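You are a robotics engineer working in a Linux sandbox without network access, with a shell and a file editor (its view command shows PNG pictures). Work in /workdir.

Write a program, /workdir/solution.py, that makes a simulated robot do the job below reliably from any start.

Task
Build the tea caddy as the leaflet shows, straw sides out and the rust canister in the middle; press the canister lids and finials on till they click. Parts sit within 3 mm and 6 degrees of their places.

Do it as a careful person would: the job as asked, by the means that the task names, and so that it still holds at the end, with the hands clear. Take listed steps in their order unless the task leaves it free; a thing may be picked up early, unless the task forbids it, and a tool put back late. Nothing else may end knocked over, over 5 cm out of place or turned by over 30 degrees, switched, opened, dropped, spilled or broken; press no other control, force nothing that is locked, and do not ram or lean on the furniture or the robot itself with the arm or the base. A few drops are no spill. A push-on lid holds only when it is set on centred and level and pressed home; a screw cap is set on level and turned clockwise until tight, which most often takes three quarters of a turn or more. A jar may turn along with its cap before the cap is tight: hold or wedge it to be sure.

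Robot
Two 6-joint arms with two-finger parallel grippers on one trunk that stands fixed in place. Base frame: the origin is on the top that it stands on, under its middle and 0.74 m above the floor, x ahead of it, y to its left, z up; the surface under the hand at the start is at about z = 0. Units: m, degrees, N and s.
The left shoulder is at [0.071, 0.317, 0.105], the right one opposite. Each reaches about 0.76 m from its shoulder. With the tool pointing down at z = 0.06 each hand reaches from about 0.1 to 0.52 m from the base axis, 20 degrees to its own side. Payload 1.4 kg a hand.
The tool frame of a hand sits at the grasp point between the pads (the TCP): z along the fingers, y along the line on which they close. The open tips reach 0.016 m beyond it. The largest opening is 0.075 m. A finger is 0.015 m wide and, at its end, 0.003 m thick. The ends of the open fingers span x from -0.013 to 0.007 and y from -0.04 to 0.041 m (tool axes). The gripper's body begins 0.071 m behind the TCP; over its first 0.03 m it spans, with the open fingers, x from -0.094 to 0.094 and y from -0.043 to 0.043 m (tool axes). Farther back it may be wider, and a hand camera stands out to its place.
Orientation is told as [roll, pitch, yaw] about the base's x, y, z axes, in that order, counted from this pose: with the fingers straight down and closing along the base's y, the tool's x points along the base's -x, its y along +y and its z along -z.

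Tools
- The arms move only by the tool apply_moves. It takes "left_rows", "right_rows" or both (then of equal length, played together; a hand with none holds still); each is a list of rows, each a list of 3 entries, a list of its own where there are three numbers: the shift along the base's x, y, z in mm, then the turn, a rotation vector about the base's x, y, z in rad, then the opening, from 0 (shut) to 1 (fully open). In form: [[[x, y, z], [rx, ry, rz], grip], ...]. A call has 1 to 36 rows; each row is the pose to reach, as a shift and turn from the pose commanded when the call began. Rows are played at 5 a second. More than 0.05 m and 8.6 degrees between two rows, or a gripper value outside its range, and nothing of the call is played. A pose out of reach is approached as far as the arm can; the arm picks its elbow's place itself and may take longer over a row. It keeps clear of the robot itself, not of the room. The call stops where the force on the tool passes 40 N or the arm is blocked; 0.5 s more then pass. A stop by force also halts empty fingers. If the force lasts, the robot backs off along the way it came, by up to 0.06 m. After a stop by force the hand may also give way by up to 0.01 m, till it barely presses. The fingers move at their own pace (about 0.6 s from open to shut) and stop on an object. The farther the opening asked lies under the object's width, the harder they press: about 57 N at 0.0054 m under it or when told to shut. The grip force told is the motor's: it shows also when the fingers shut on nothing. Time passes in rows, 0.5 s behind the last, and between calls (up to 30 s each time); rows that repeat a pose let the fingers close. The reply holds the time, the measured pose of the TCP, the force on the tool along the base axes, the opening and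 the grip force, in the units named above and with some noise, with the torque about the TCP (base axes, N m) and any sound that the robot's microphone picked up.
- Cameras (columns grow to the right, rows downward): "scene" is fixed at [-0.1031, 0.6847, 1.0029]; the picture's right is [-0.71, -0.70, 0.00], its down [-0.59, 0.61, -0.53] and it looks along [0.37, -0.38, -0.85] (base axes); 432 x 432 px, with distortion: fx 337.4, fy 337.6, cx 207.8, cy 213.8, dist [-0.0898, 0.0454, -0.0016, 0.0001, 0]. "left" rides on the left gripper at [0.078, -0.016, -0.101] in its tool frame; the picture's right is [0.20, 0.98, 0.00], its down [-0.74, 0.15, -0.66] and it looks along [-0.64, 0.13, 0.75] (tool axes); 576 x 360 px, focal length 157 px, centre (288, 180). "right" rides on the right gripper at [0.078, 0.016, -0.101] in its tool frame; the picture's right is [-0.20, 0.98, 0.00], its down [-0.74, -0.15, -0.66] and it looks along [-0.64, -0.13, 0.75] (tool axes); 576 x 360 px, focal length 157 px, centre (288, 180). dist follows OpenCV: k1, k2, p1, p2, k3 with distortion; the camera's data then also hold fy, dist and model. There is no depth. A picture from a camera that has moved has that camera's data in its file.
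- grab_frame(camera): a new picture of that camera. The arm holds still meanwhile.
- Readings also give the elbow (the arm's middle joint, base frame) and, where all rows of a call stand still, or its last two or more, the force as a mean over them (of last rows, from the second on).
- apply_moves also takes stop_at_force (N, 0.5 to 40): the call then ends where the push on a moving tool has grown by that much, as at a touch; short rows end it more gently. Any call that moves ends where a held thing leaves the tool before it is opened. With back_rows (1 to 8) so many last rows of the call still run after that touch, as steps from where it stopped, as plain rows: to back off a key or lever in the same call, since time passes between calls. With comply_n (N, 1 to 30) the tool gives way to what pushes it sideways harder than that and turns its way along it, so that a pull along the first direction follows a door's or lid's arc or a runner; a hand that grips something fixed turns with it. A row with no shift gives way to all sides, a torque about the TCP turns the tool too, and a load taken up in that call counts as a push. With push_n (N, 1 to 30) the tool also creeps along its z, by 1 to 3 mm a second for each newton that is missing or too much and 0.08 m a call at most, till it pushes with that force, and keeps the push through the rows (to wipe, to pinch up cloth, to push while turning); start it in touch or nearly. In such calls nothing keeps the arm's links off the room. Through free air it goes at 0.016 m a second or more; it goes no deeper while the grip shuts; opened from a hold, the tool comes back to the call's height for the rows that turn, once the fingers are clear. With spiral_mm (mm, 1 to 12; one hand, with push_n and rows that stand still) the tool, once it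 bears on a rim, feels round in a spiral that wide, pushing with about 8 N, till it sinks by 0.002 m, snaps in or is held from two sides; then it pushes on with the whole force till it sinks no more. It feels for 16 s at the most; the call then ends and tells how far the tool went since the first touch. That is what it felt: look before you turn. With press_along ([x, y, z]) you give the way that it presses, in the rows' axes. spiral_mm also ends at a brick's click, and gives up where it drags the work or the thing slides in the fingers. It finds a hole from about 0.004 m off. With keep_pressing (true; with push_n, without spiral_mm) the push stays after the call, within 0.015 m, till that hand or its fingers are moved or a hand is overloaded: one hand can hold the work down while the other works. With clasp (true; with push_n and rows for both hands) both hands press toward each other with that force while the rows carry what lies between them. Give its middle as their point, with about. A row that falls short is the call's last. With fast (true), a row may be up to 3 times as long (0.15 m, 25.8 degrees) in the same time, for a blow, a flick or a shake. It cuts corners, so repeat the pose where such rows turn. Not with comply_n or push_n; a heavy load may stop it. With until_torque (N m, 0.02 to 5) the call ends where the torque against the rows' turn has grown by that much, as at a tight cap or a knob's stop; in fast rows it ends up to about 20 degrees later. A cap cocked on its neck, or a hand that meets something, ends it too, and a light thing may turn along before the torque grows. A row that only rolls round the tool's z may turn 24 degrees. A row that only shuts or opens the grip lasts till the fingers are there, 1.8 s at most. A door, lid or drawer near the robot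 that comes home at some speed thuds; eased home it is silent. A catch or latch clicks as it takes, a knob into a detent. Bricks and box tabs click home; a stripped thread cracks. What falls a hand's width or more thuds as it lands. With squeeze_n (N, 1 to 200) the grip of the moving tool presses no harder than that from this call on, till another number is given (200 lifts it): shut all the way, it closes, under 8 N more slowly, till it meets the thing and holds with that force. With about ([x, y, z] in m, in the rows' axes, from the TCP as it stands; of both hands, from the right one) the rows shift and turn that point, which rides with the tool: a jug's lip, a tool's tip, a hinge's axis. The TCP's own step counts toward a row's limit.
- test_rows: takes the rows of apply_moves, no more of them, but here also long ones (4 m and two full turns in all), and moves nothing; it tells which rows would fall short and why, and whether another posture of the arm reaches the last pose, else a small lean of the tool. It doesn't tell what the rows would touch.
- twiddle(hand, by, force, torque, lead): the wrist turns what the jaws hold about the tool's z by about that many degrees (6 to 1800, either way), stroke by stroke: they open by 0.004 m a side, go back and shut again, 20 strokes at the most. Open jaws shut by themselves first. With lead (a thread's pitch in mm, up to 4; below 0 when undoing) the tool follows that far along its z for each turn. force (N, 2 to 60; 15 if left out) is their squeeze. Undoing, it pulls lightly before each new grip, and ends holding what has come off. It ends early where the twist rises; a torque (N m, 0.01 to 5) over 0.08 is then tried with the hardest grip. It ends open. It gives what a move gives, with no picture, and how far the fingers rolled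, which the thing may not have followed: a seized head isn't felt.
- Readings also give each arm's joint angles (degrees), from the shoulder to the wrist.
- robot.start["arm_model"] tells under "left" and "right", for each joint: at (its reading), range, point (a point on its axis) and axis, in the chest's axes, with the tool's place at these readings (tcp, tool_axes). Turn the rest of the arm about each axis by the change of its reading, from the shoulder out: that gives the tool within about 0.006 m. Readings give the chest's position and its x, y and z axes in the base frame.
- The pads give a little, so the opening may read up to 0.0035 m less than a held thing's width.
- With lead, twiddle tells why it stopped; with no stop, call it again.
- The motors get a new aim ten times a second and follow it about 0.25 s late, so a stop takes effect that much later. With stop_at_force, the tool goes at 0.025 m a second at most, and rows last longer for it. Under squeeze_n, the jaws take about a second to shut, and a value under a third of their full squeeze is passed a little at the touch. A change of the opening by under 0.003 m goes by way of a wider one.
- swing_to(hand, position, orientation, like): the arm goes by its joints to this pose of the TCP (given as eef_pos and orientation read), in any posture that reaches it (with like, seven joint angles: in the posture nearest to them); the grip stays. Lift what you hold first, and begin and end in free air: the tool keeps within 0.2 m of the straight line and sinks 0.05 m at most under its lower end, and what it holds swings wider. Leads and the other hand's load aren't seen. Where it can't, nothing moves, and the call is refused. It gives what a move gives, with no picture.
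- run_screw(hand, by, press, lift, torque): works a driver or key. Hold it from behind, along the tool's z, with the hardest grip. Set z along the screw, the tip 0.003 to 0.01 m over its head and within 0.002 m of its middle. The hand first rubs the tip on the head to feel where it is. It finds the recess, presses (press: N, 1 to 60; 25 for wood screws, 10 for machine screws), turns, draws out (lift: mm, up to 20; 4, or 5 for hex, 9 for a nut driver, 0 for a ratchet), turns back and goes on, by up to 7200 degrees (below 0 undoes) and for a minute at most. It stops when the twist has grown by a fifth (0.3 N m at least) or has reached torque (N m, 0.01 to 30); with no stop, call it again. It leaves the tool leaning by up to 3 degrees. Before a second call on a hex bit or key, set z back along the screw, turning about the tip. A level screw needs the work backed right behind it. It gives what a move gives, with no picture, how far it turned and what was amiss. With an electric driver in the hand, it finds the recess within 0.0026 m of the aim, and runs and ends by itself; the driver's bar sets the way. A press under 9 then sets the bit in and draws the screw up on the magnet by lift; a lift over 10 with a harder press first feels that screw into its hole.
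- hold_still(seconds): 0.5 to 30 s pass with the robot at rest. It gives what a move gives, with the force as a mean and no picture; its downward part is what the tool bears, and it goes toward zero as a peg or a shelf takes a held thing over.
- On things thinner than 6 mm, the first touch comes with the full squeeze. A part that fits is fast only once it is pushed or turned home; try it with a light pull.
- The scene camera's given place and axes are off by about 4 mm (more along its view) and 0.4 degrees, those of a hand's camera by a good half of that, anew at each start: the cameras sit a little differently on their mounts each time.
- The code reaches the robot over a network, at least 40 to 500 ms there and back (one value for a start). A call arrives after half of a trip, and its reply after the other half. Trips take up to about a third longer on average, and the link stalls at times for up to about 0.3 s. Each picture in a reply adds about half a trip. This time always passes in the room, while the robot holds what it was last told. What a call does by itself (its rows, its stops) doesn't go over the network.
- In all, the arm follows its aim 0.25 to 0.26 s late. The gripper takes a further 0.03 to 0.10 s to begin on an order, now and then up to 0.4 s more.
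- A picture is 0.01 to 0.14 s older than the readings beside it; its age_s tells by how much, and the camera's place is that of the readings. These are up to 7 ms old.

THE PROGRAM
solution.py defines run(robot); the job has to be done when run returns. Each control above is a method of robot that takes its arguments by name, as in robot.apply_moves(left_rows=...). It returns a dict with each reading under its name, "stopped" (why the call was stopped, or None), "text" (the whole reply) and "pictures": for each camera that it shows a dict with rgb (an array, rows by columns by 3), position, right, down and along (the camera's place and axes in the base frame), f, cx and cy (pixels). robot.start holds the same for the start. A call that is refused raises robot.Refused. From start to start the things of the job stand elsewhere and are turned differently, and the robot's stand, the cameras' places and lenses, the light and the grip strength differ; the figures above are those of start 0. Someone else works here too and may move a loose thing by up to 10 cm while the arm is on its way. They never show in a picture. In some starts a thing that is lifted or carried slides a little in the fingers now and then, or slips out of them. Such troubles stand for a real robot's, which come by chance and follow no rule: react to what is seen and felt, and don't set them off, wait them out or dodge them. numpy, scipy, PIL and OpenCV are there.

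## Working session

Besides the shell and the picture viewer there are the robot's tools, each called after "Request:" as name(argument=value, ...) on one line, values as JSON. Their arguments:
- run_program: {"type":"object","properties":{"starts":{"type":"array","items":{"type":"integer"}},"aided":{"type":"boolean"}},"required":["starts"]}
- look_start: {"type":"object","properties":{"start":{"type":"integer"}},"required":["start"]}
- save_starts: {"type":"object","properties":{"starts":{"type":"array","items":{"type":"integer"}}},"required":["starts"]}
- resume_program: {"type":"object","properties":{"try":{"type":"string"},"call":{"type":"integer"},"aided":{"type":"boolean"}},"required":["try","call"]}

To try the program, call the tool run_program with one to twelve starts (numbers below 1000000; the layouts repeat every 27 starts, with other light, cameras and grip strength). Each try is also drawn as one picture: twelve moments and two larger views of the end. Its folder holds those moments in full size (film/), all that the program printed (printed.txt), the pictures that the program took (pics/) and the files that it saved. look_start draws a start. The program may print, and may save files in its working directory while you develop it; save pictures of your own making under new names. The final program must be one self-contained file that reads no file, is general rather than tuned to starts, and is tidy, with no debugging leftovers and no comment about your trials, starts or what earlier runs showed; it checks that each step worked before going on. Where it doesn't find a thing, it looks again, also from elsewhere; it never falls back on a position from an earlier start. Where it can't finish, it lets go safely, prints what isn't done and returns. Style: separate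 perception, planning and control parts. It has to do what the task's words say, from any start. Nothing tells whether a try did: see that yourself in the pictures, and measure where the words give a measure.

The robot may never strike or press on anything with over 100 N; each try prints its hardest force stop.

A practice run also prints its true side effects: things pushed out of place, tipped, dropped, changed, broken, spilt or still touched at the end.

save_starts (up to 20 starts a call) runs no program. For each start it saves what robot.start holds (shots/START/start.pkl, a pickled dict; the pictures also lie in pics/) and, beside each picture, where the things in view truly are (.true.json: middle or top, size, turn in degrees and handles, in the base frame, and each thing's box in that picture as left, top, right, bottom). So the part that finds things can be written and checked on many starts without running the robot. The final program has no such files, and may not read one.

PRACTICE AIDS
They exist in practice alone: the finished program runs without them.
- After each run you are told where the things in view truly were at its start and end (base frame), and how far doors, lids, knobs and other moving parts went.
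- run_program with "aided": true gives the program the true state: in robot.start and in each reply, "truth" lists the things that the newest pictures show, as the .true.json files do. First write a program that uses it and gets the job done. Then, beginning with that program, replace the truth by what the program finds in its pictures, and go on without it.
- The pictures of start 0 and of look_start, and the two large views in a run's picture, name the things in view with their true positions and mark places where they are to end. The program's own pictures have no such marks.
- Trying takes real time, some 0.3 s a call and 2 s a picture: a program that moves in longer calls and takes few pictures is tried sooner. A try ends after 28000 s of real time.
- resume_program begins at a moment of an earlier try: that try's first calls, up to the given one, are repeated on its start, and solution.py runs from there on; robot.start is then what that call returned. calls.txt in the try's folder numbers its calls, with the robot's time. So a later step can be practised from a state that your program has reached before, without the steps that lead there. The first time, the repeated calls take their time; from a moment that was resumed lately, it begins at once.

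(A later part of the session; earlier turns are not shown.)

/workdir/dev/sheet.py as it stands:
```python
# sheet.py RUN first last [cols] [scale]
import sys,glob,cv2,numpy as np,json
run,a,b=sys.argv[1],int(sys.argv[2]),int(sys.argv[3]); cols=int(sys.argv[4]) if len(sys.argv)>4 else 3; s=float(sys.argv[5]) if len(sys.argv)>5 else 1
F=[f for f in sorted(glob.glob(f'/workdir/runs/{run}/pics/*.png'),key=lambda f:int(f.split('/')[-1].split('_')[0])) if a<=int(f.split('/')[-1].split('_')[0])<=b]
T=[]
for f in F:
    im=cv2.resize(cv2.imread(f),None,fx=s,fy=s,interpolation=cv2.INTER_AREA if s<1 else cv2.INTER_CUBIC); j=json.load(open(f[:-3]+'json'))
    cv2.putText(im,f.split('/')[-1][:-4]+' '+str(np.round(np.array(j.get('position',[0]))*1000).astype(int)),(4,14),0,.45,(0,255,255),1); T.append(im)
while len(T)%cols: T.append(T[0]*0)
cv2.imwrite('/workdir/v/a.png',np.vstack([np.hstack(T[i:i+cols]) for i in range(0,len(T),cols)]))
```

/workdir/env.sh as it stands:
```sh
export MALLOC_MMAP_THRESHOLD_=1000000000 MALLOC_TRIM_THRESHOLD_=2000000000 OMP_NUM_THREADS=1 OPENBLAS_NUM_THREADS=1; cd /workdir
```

View /workdir/v/whole112.png

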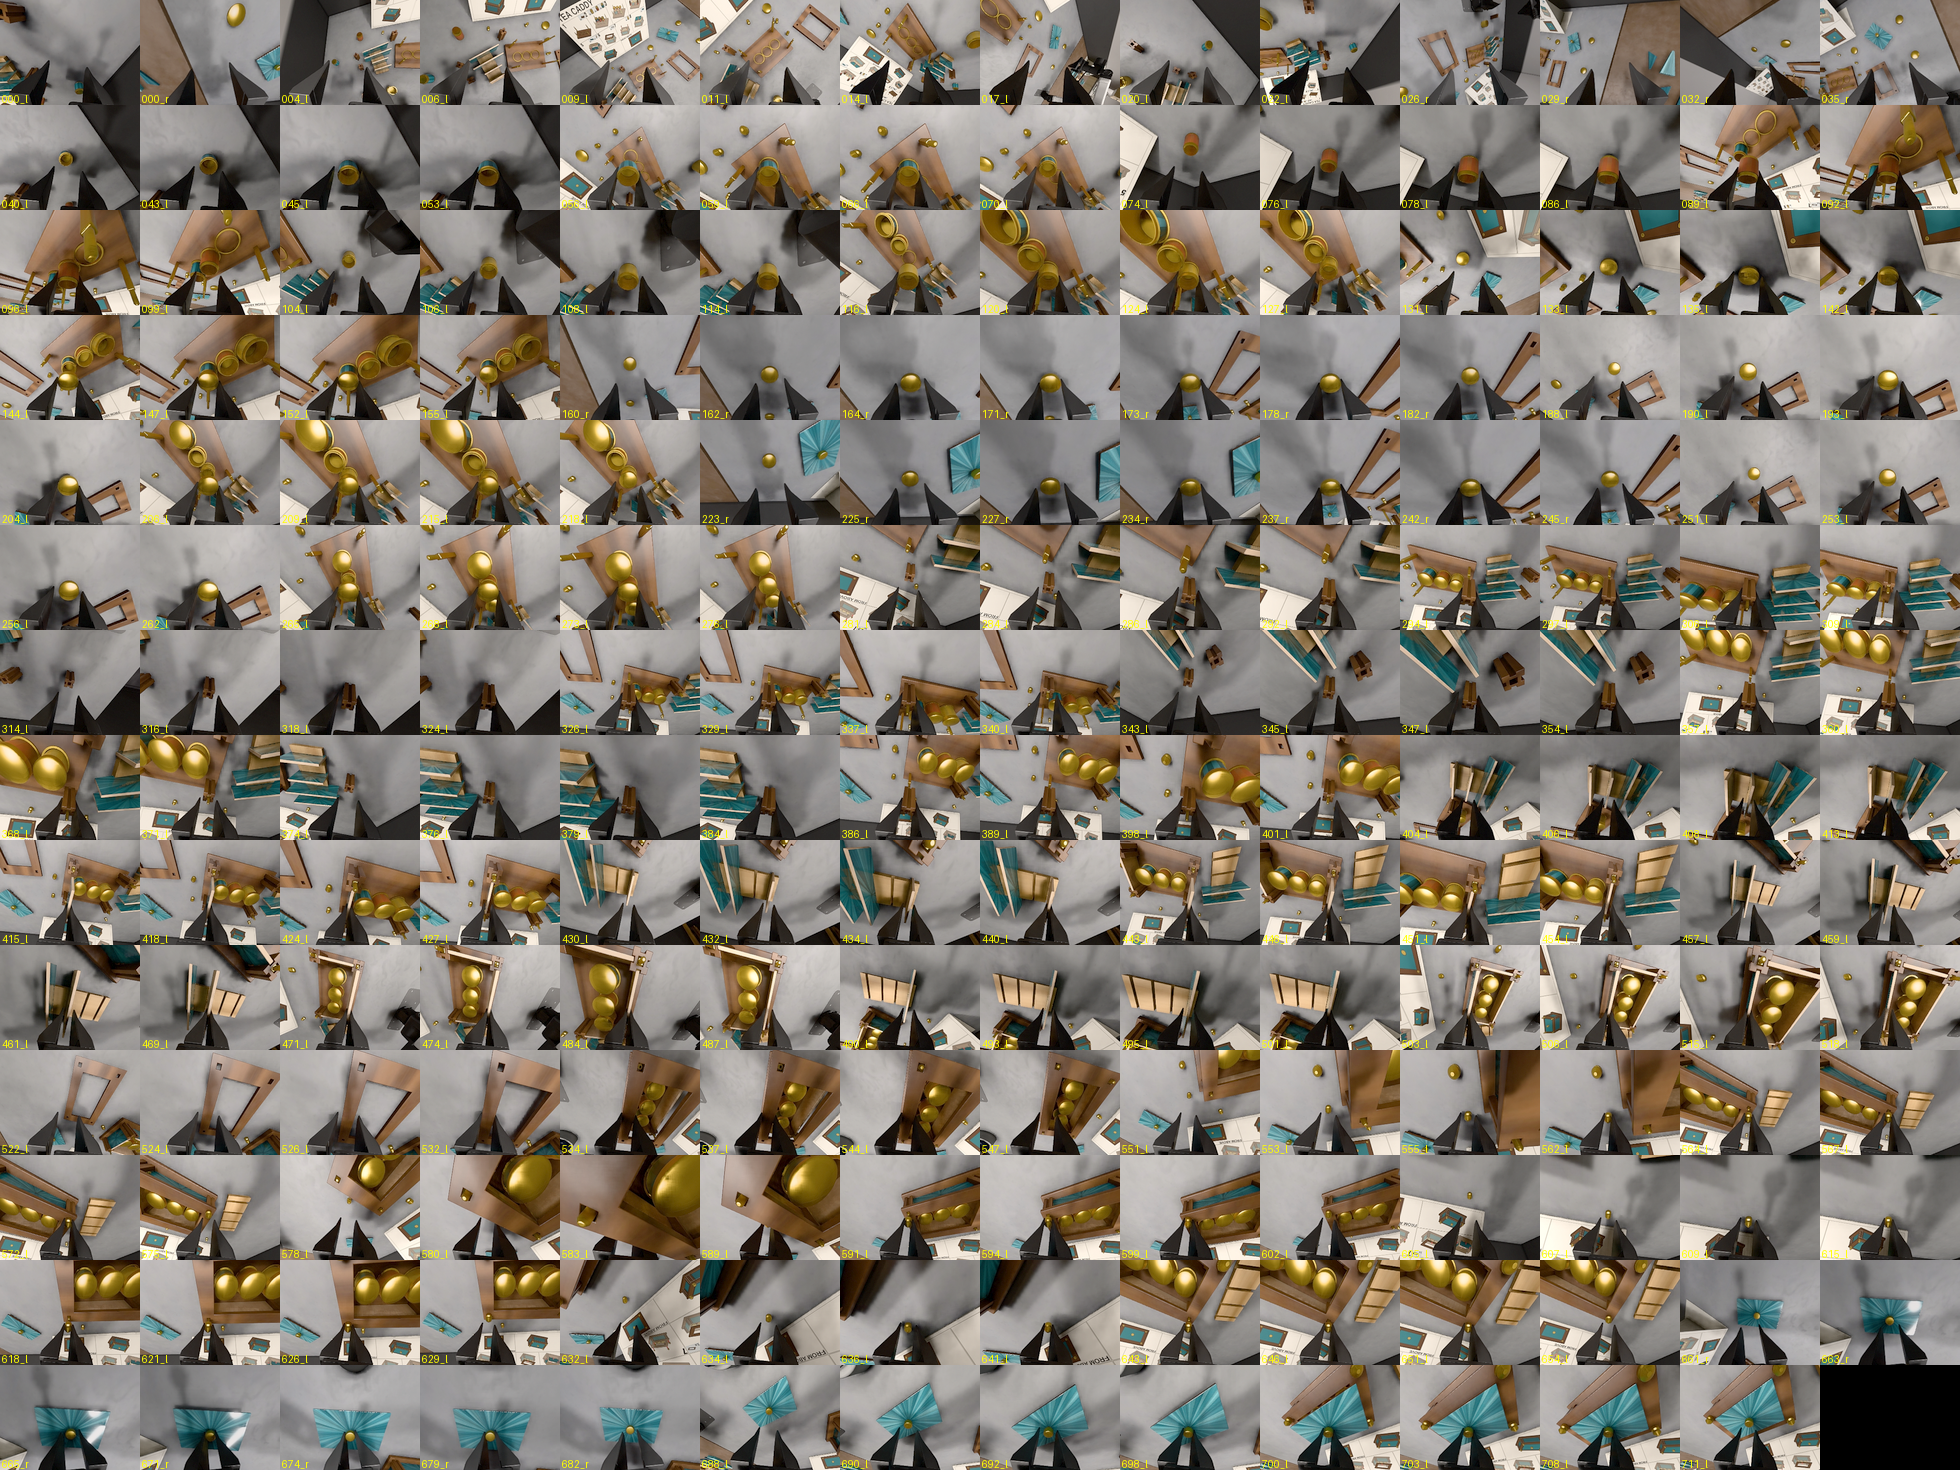

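View /workdir/v/whole113.png

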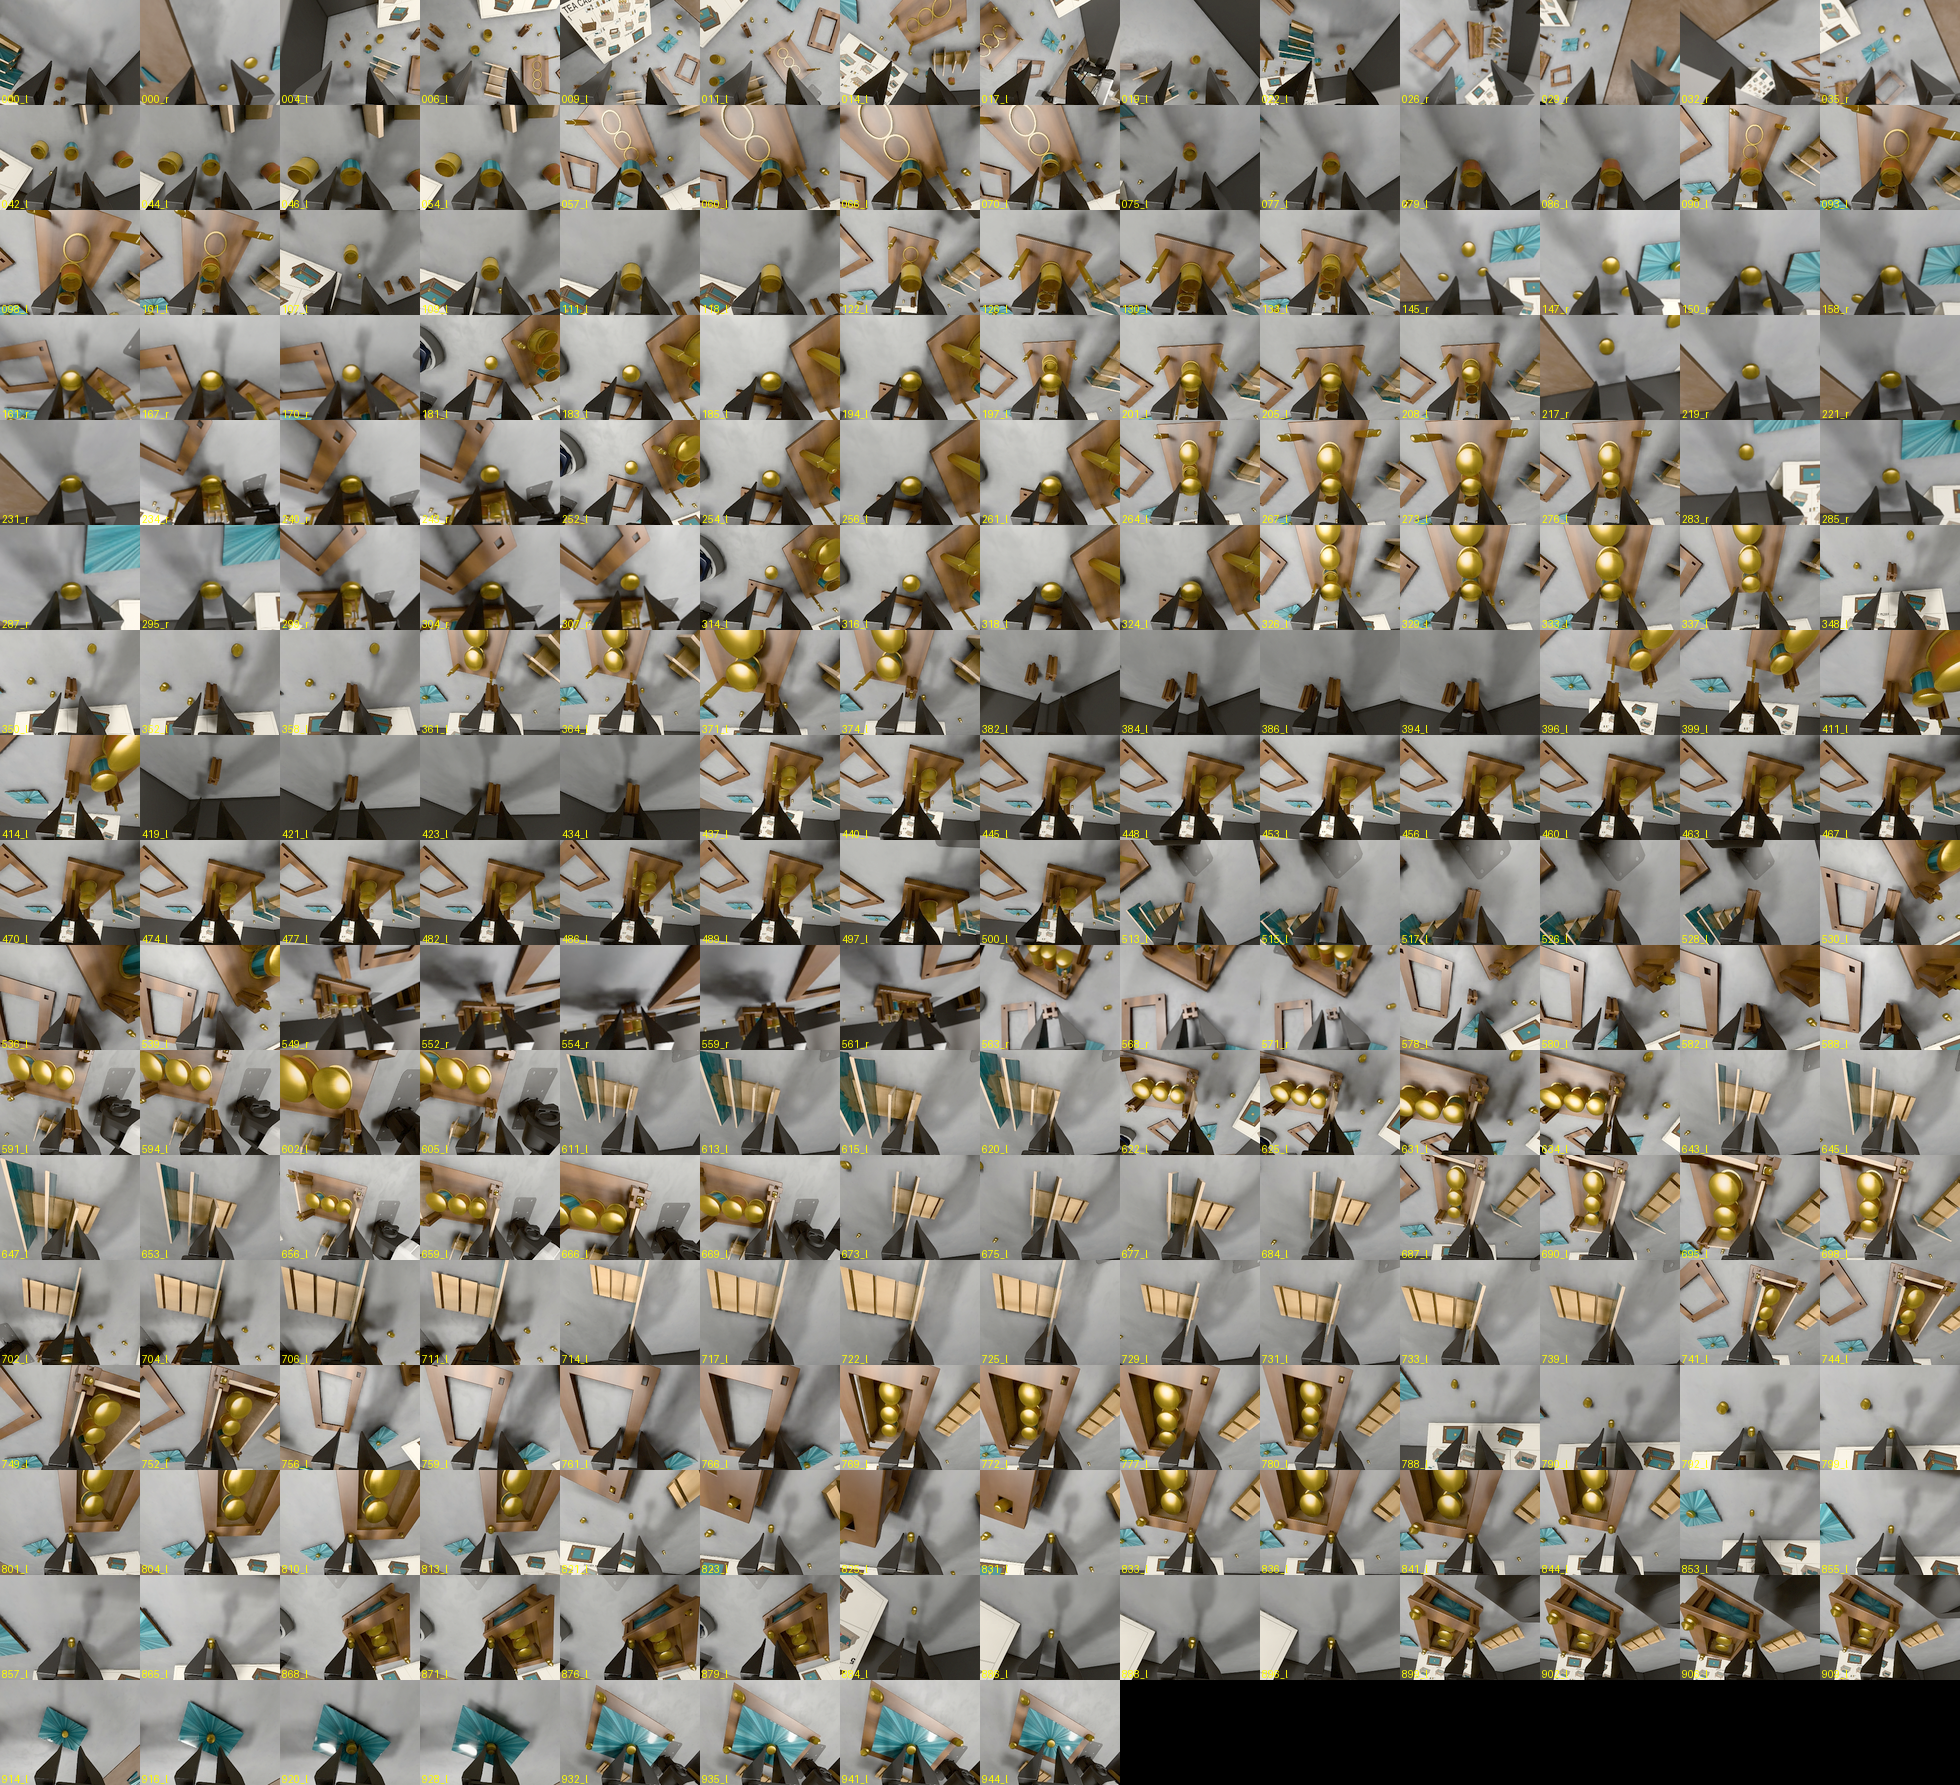

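View /workdir/v/whole114.png

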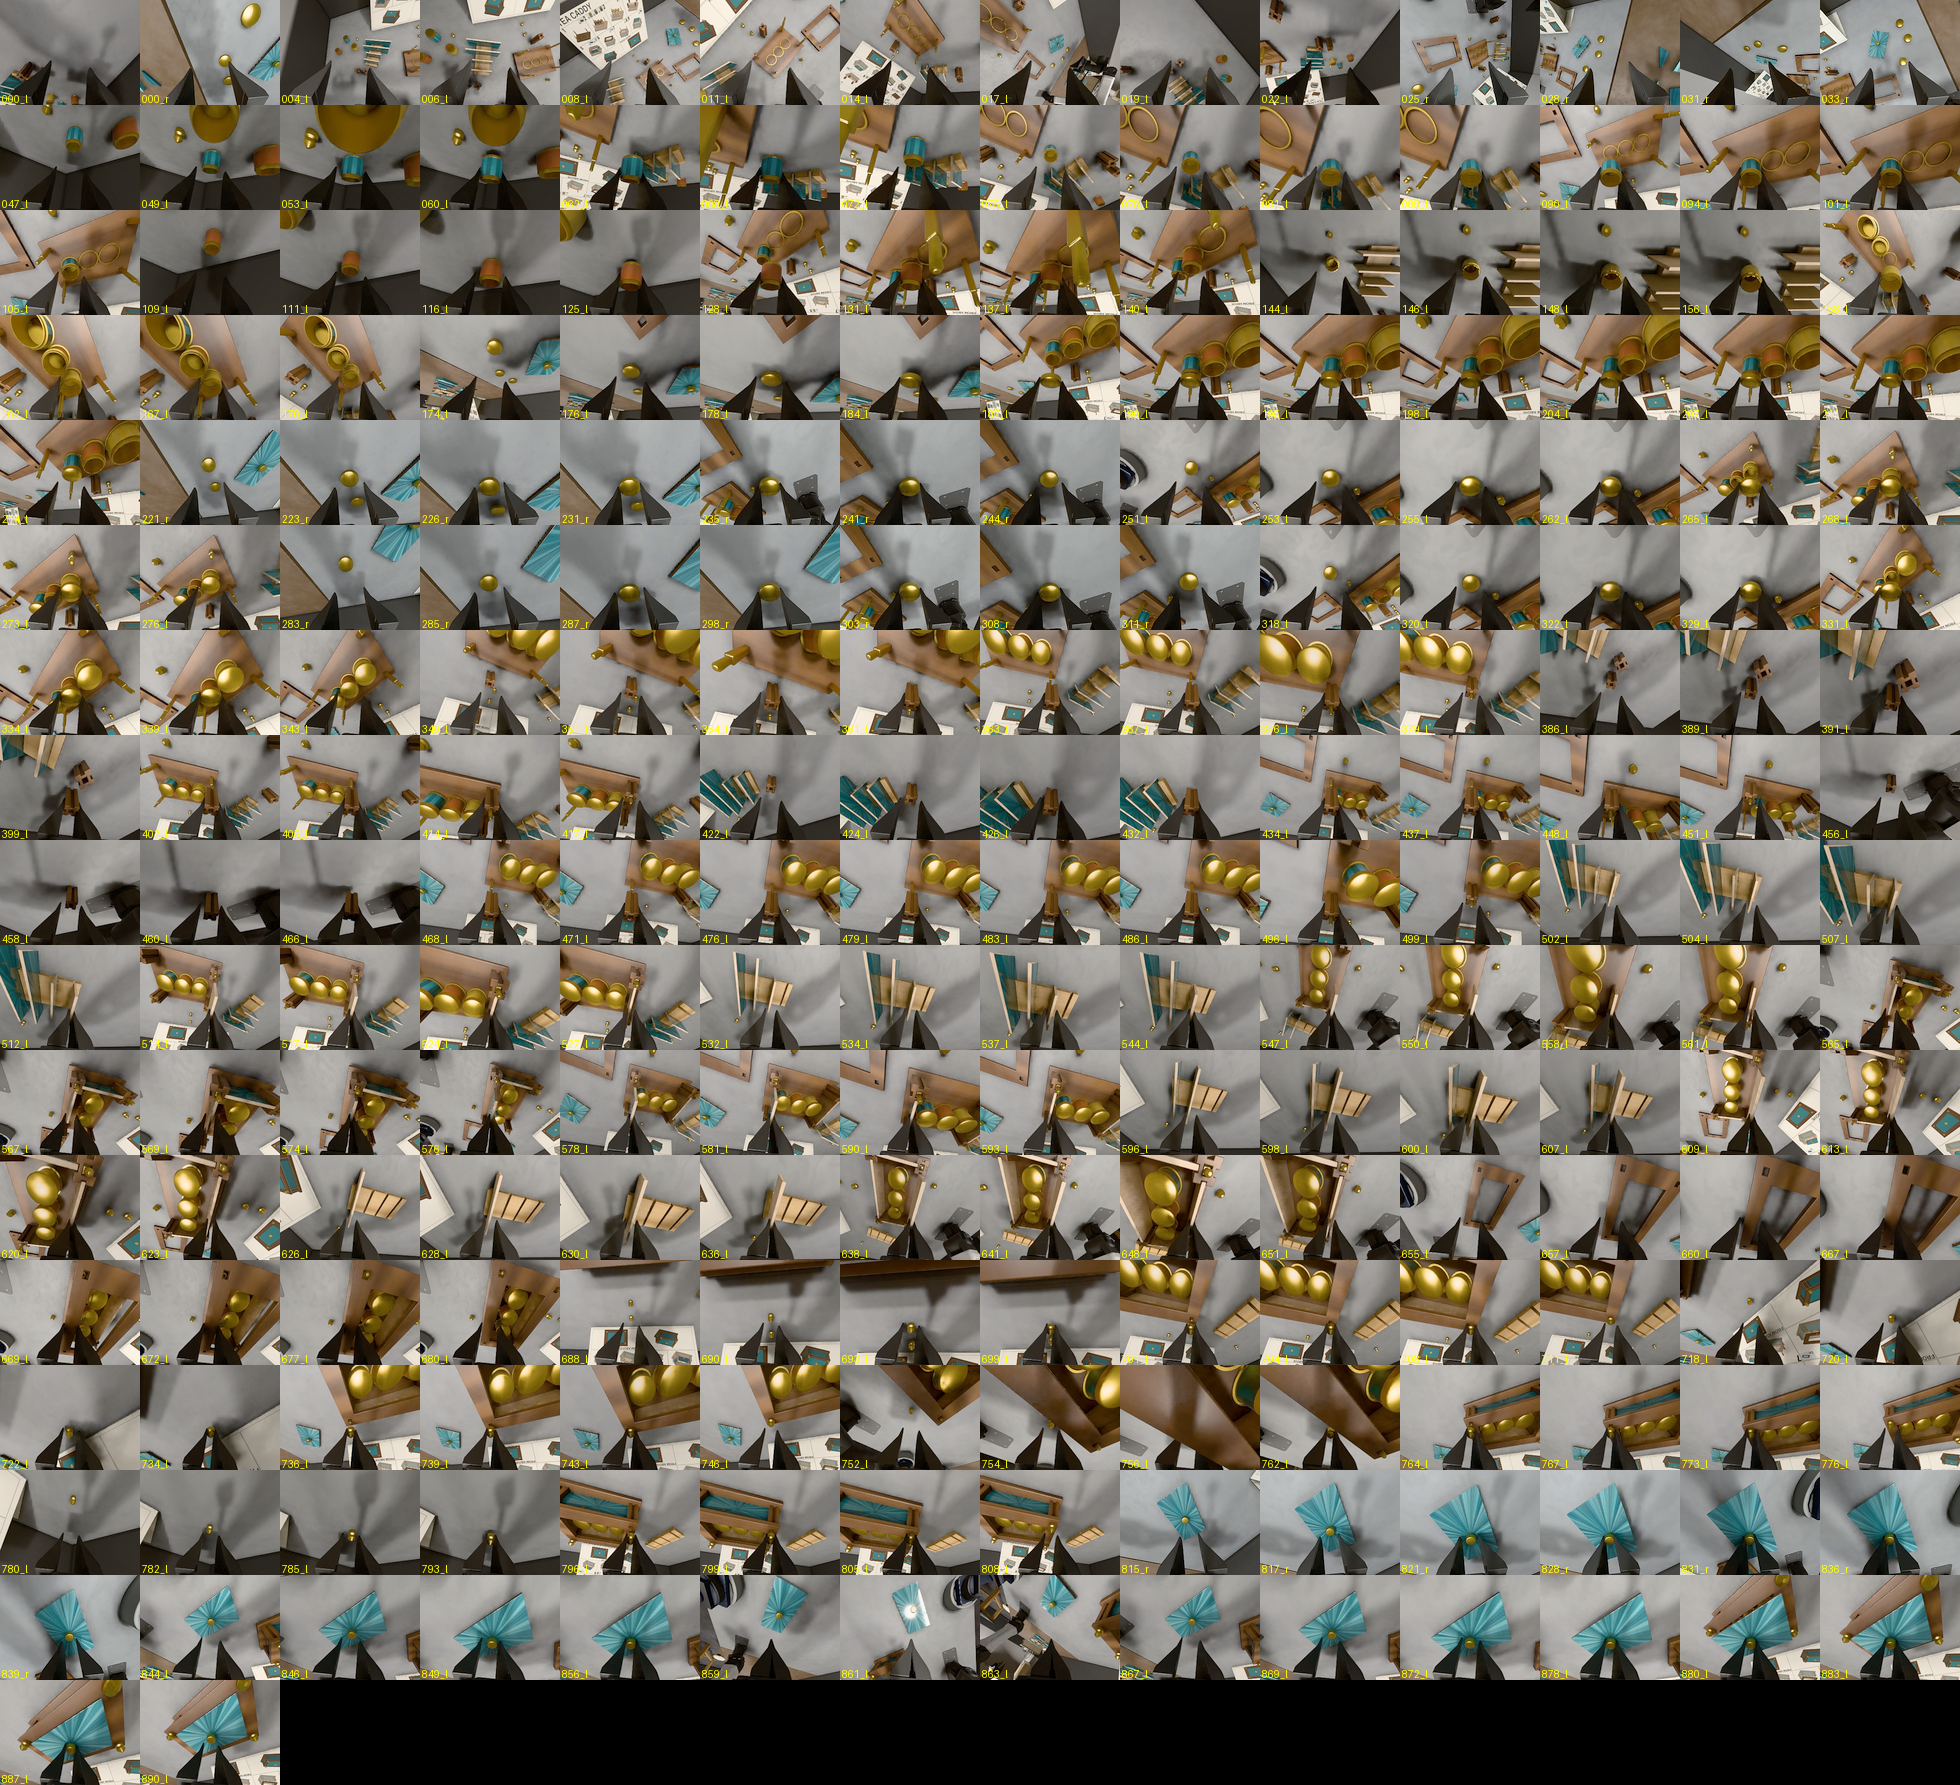

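View /workdir/v/whole115.png

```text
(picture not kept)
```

View /workdir/v/whole116.png

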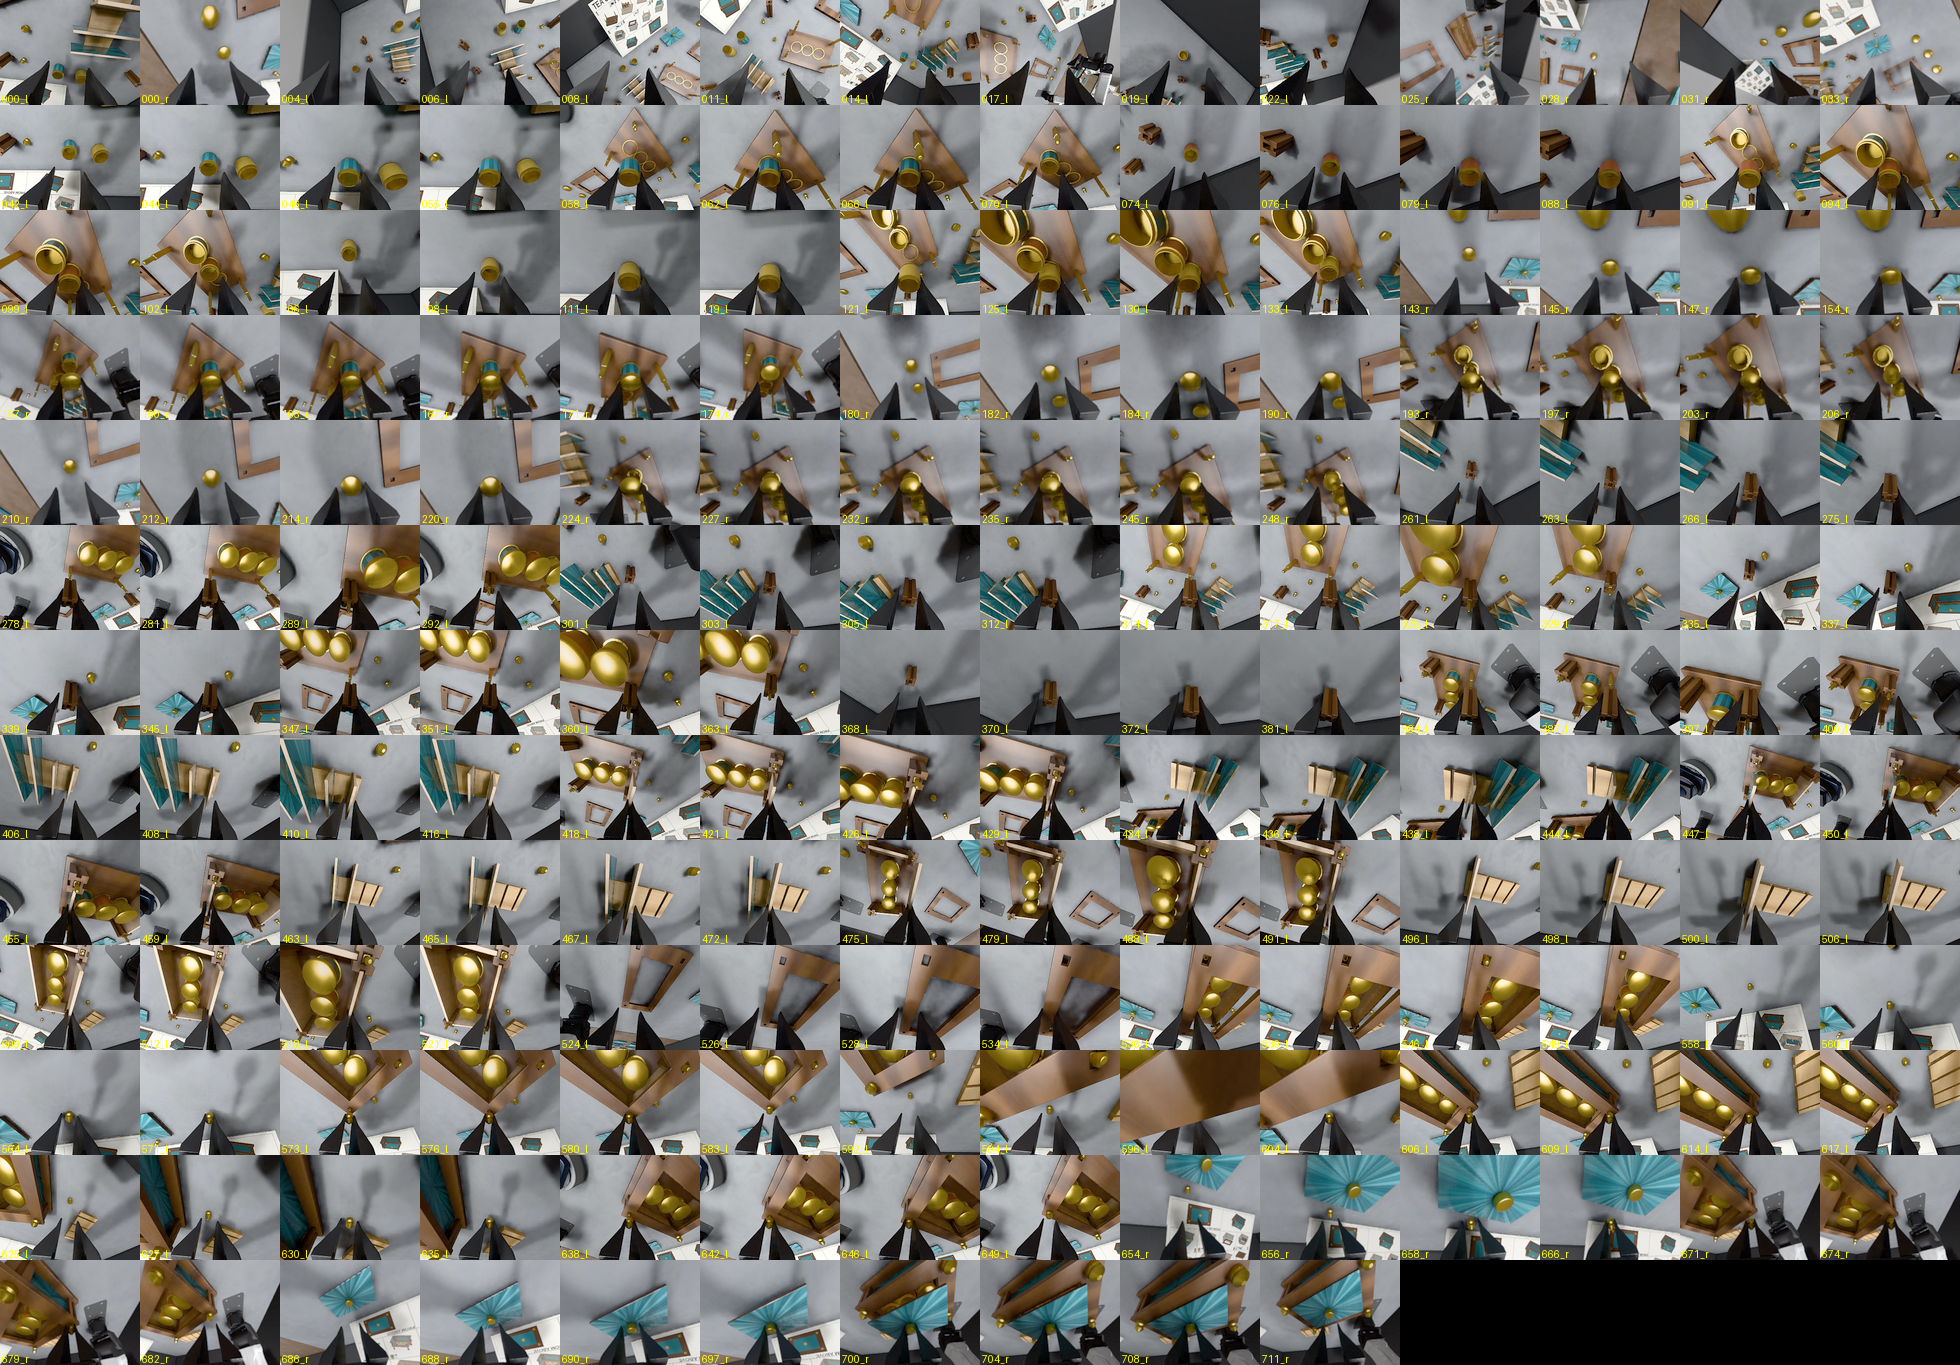

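View /workdir/v/whole117.png

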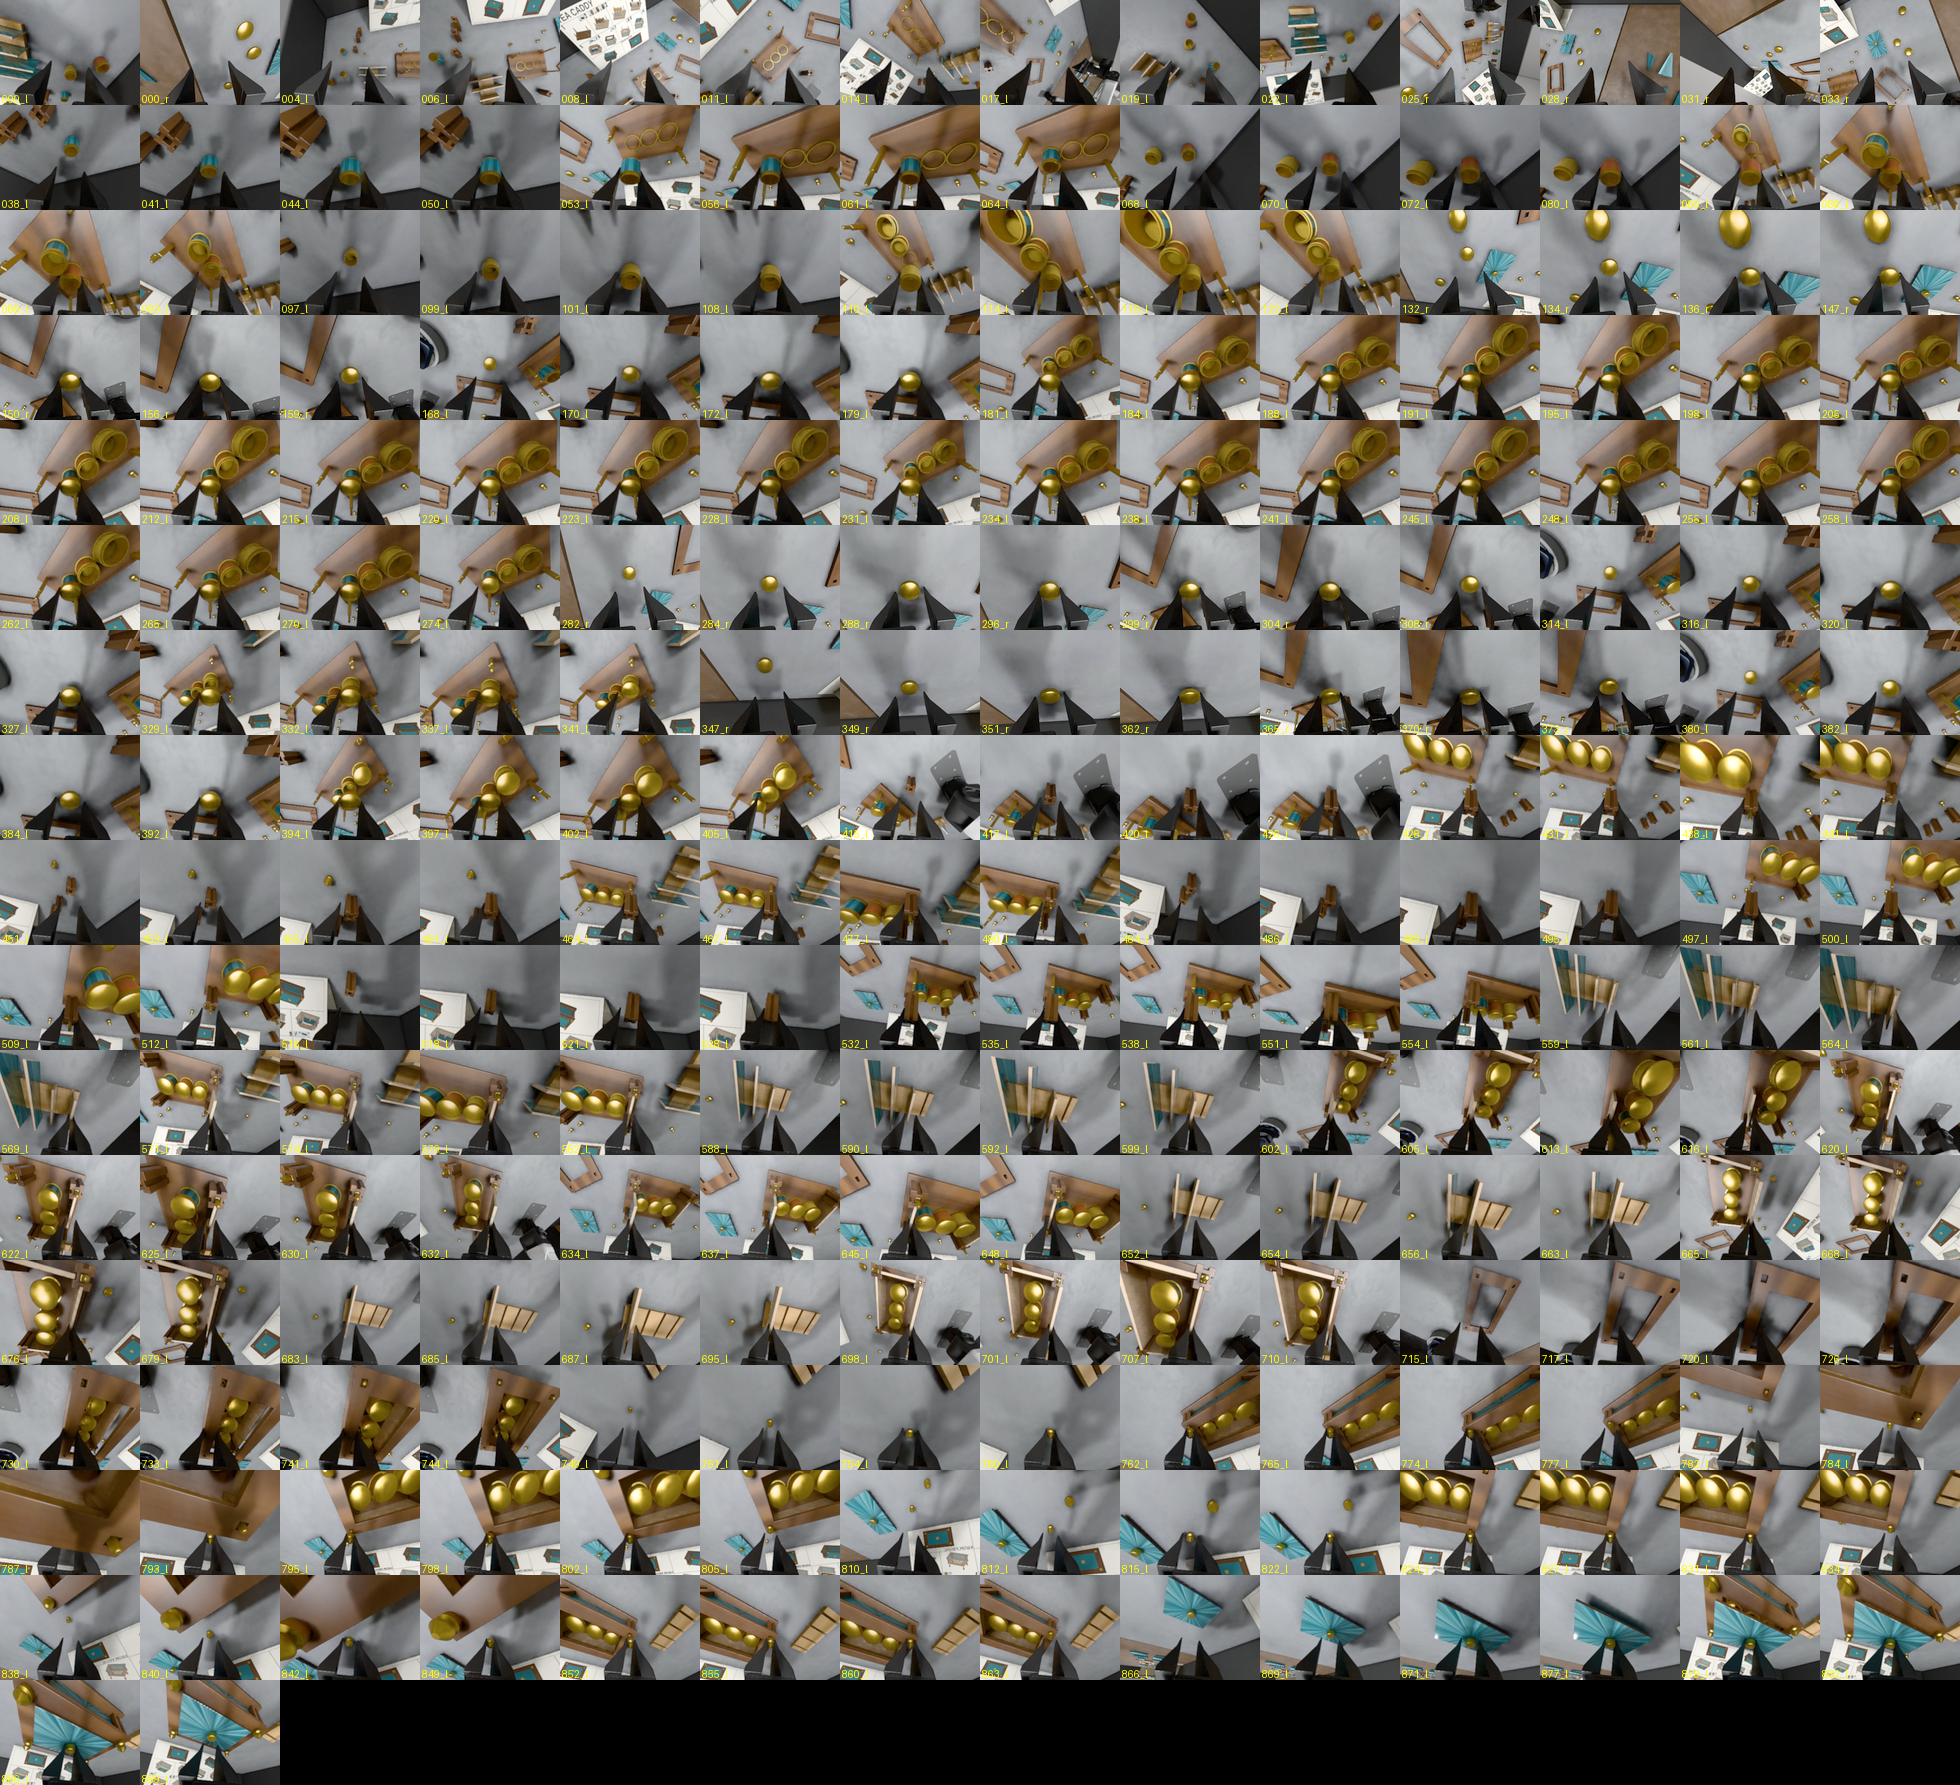

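```bash
cd /workdir; . ./env.sh; python dev/sheet.py 040_start114 844 878 4 0.7
```

```text
(no output)
```

View /workdir/v/a.png

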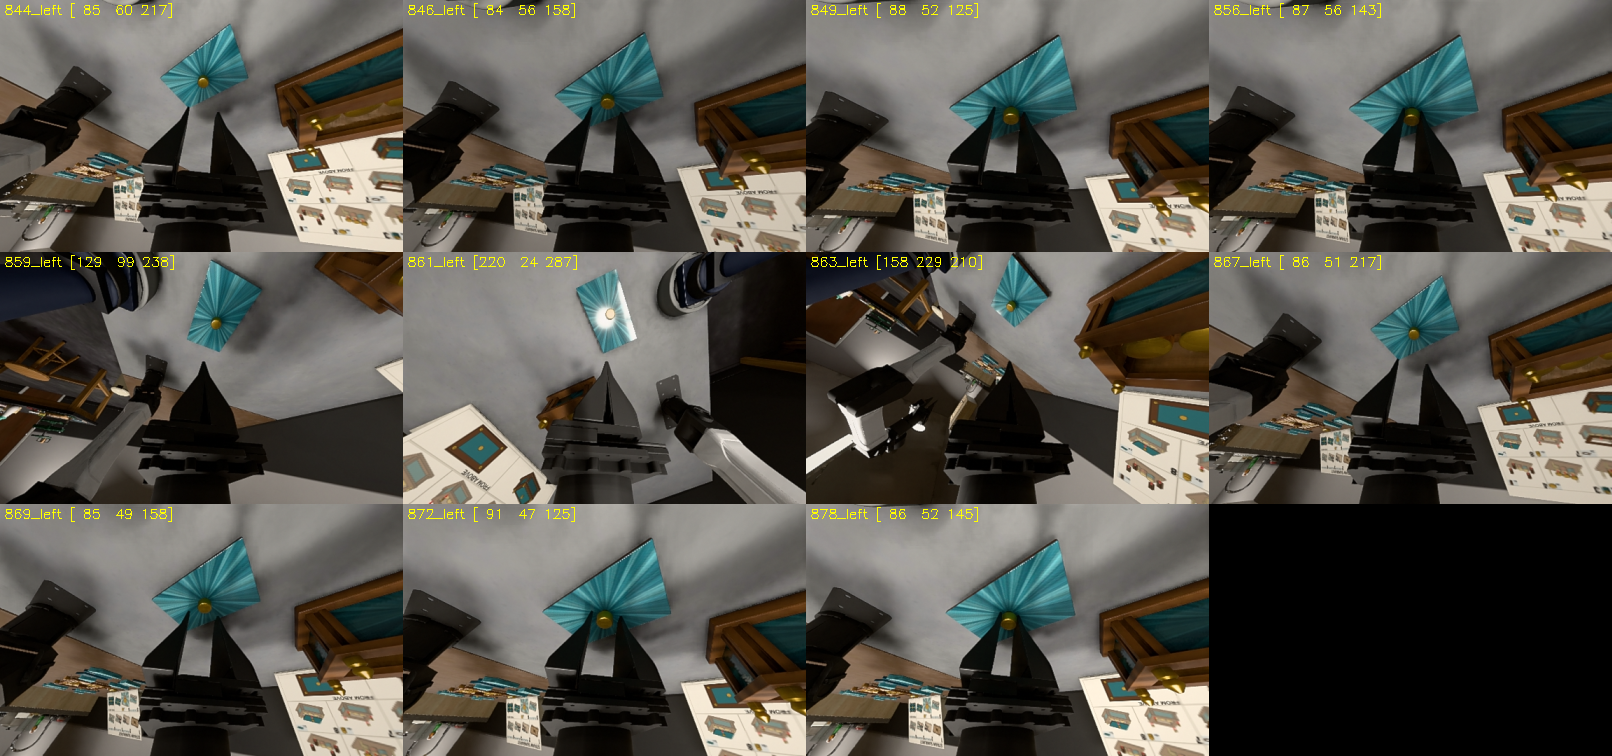

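```bash
cd /workdir; . ./env.sh; grep -n -i "click" solution.py; wc solution.py; python dev/lint.py solution.py; grep -n -E "open\(|\.load|truth|imwrite|\.save" solution.py; for s in 108 117; do cmp solution.py runs/040_start$s/solution.py && echo same; done
```

```text
1447:    def __init__(self, kind, local, catches, on=None, clicks=False):
1448:        self.kind, self.local, self.catches, self.on, self.clicks = kind, local, np.array(catches) * MM, on, clicks
1524:        ("canister lids", [Seat(CAPS, at(0, 0, 37.3), [5.2], ring, clicks=True) for ring in rings]),
1526:        ("finials", [Seat(FINIALS, at(*rod, 87.7), [8.3], ground, clicks=True) for rod in RODS]),
1795:        self.opening, self.load, self.clicked, self.reply = OPEN, None, False, robot.start
1799:        """Uses one of the robot's controls, and listens for a click."""
1804:        self.clicked |= bool(re.search("^heard.*(snap|click)", reply["text"], re.MULTILINE))
2083:        seat.done = seat.clicks or (miss[2] if seat.deep else size(miss[:3])) < 3 * MM
2151:        self.arm.clicked, droop = False, self.arm.droop
2189:        if self.height > passed and not arm.clicked:
2191:        if self.height > passed and not arm.clicked:
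2200:        if self.height > 0.001 and not arm.clicked:
2202:        for force in (4, 8, 13, 19) if seat.clicks else (3, 6):
2203:            if not arm.clicked and (seat.clicks or self.height > 1.5 * MM):
2206:        if seat.clicks and not arm.clicked:
2208:        return arm.clicked if seat.clicks else self.height < max(2.5 * MM, 0.22 * seat.catches[-1])
  2436  15420 128133 solution.py
unused def run
unused local guesses {'score'}
unused name TABLE 275
821:        self.told, self.load = self.chain.forward(self.angles)[0][0], self.loads(self.angles)[0]
840:        angles = angles - self.bias(self.loads(angles))
846:        tools, points, _ = self.chain.forward(angles + self.bias(self.loads(angles)))
854:        tool, points, axes = (a[0] for a in self.chain.forward(self.angles + self.bias(self.load)))
858:        self.slopes = np.hstack([screws, screws * self.load, screws * self.sides,
1795:        self.opening, self.load, self.clicked, self.reply = OPEN, None, False, robot.start
1843:            if self.load and self.hand.width < 0.4 * self.load.width:
1851:        thing, self.load = self.load, None
1867:        return Room(self.scene, self.hand, max(self.opening, self.hand.width), self.load, extra=extra)
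1960:        slid = arm.load and not arm.load.edge_on and not picture.repeats(arm.snapshot, picture.owners(picture.own, 1) == 0)
1962:            scene.loosen(arm.load, in_grip(0.15, 0, 0.8, 0.8, 0.15), arm.hand.hanging)
1963:        if not arm.load:
1966:        if slid and arm.load.seen and arm.load.surprise > 6:
1967:            scene.loosen(arm.load, in_grip(0.4, 0, 3, 3, 0.3), arm.hand.hanging)
1968:            scene.fit(picture, arm.load, arm.load.quality - 0.03)
1969:        if not slid or arm.load.seen is not False:
1978:                if scene.retry(picture, arm.load, arm.load, spread, arm.hand.hanging):
1980:        if root is arm.load:
2001:            if other is not arm and not other.load:
2019:        arm = min(self.arms.values(), key=lambda arm: size(spot - arm.hand.chain.foot) - 0.15 * bool(arm.load))
2053:        base, arm.load, thing.width = thing.parent, thing, width
2107:        self.builder, self.scene, self.arm, self.seat, self.part, self.spin = builder, builder.scene, arm, seat, arm.load, None
2356:        for seat in itertools.islice(stops(self.scene, arm.load, [arm.side]), 60):
2357:            if best_spin(self.scene, arm.load, seat) is not None:
2359:        raise Trouble("no place for the " + arm.load.kind.name)
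2368:            if arm.load:
2411:                    if arm.load or action in (self.lift_clear, self.park):
same
same
```

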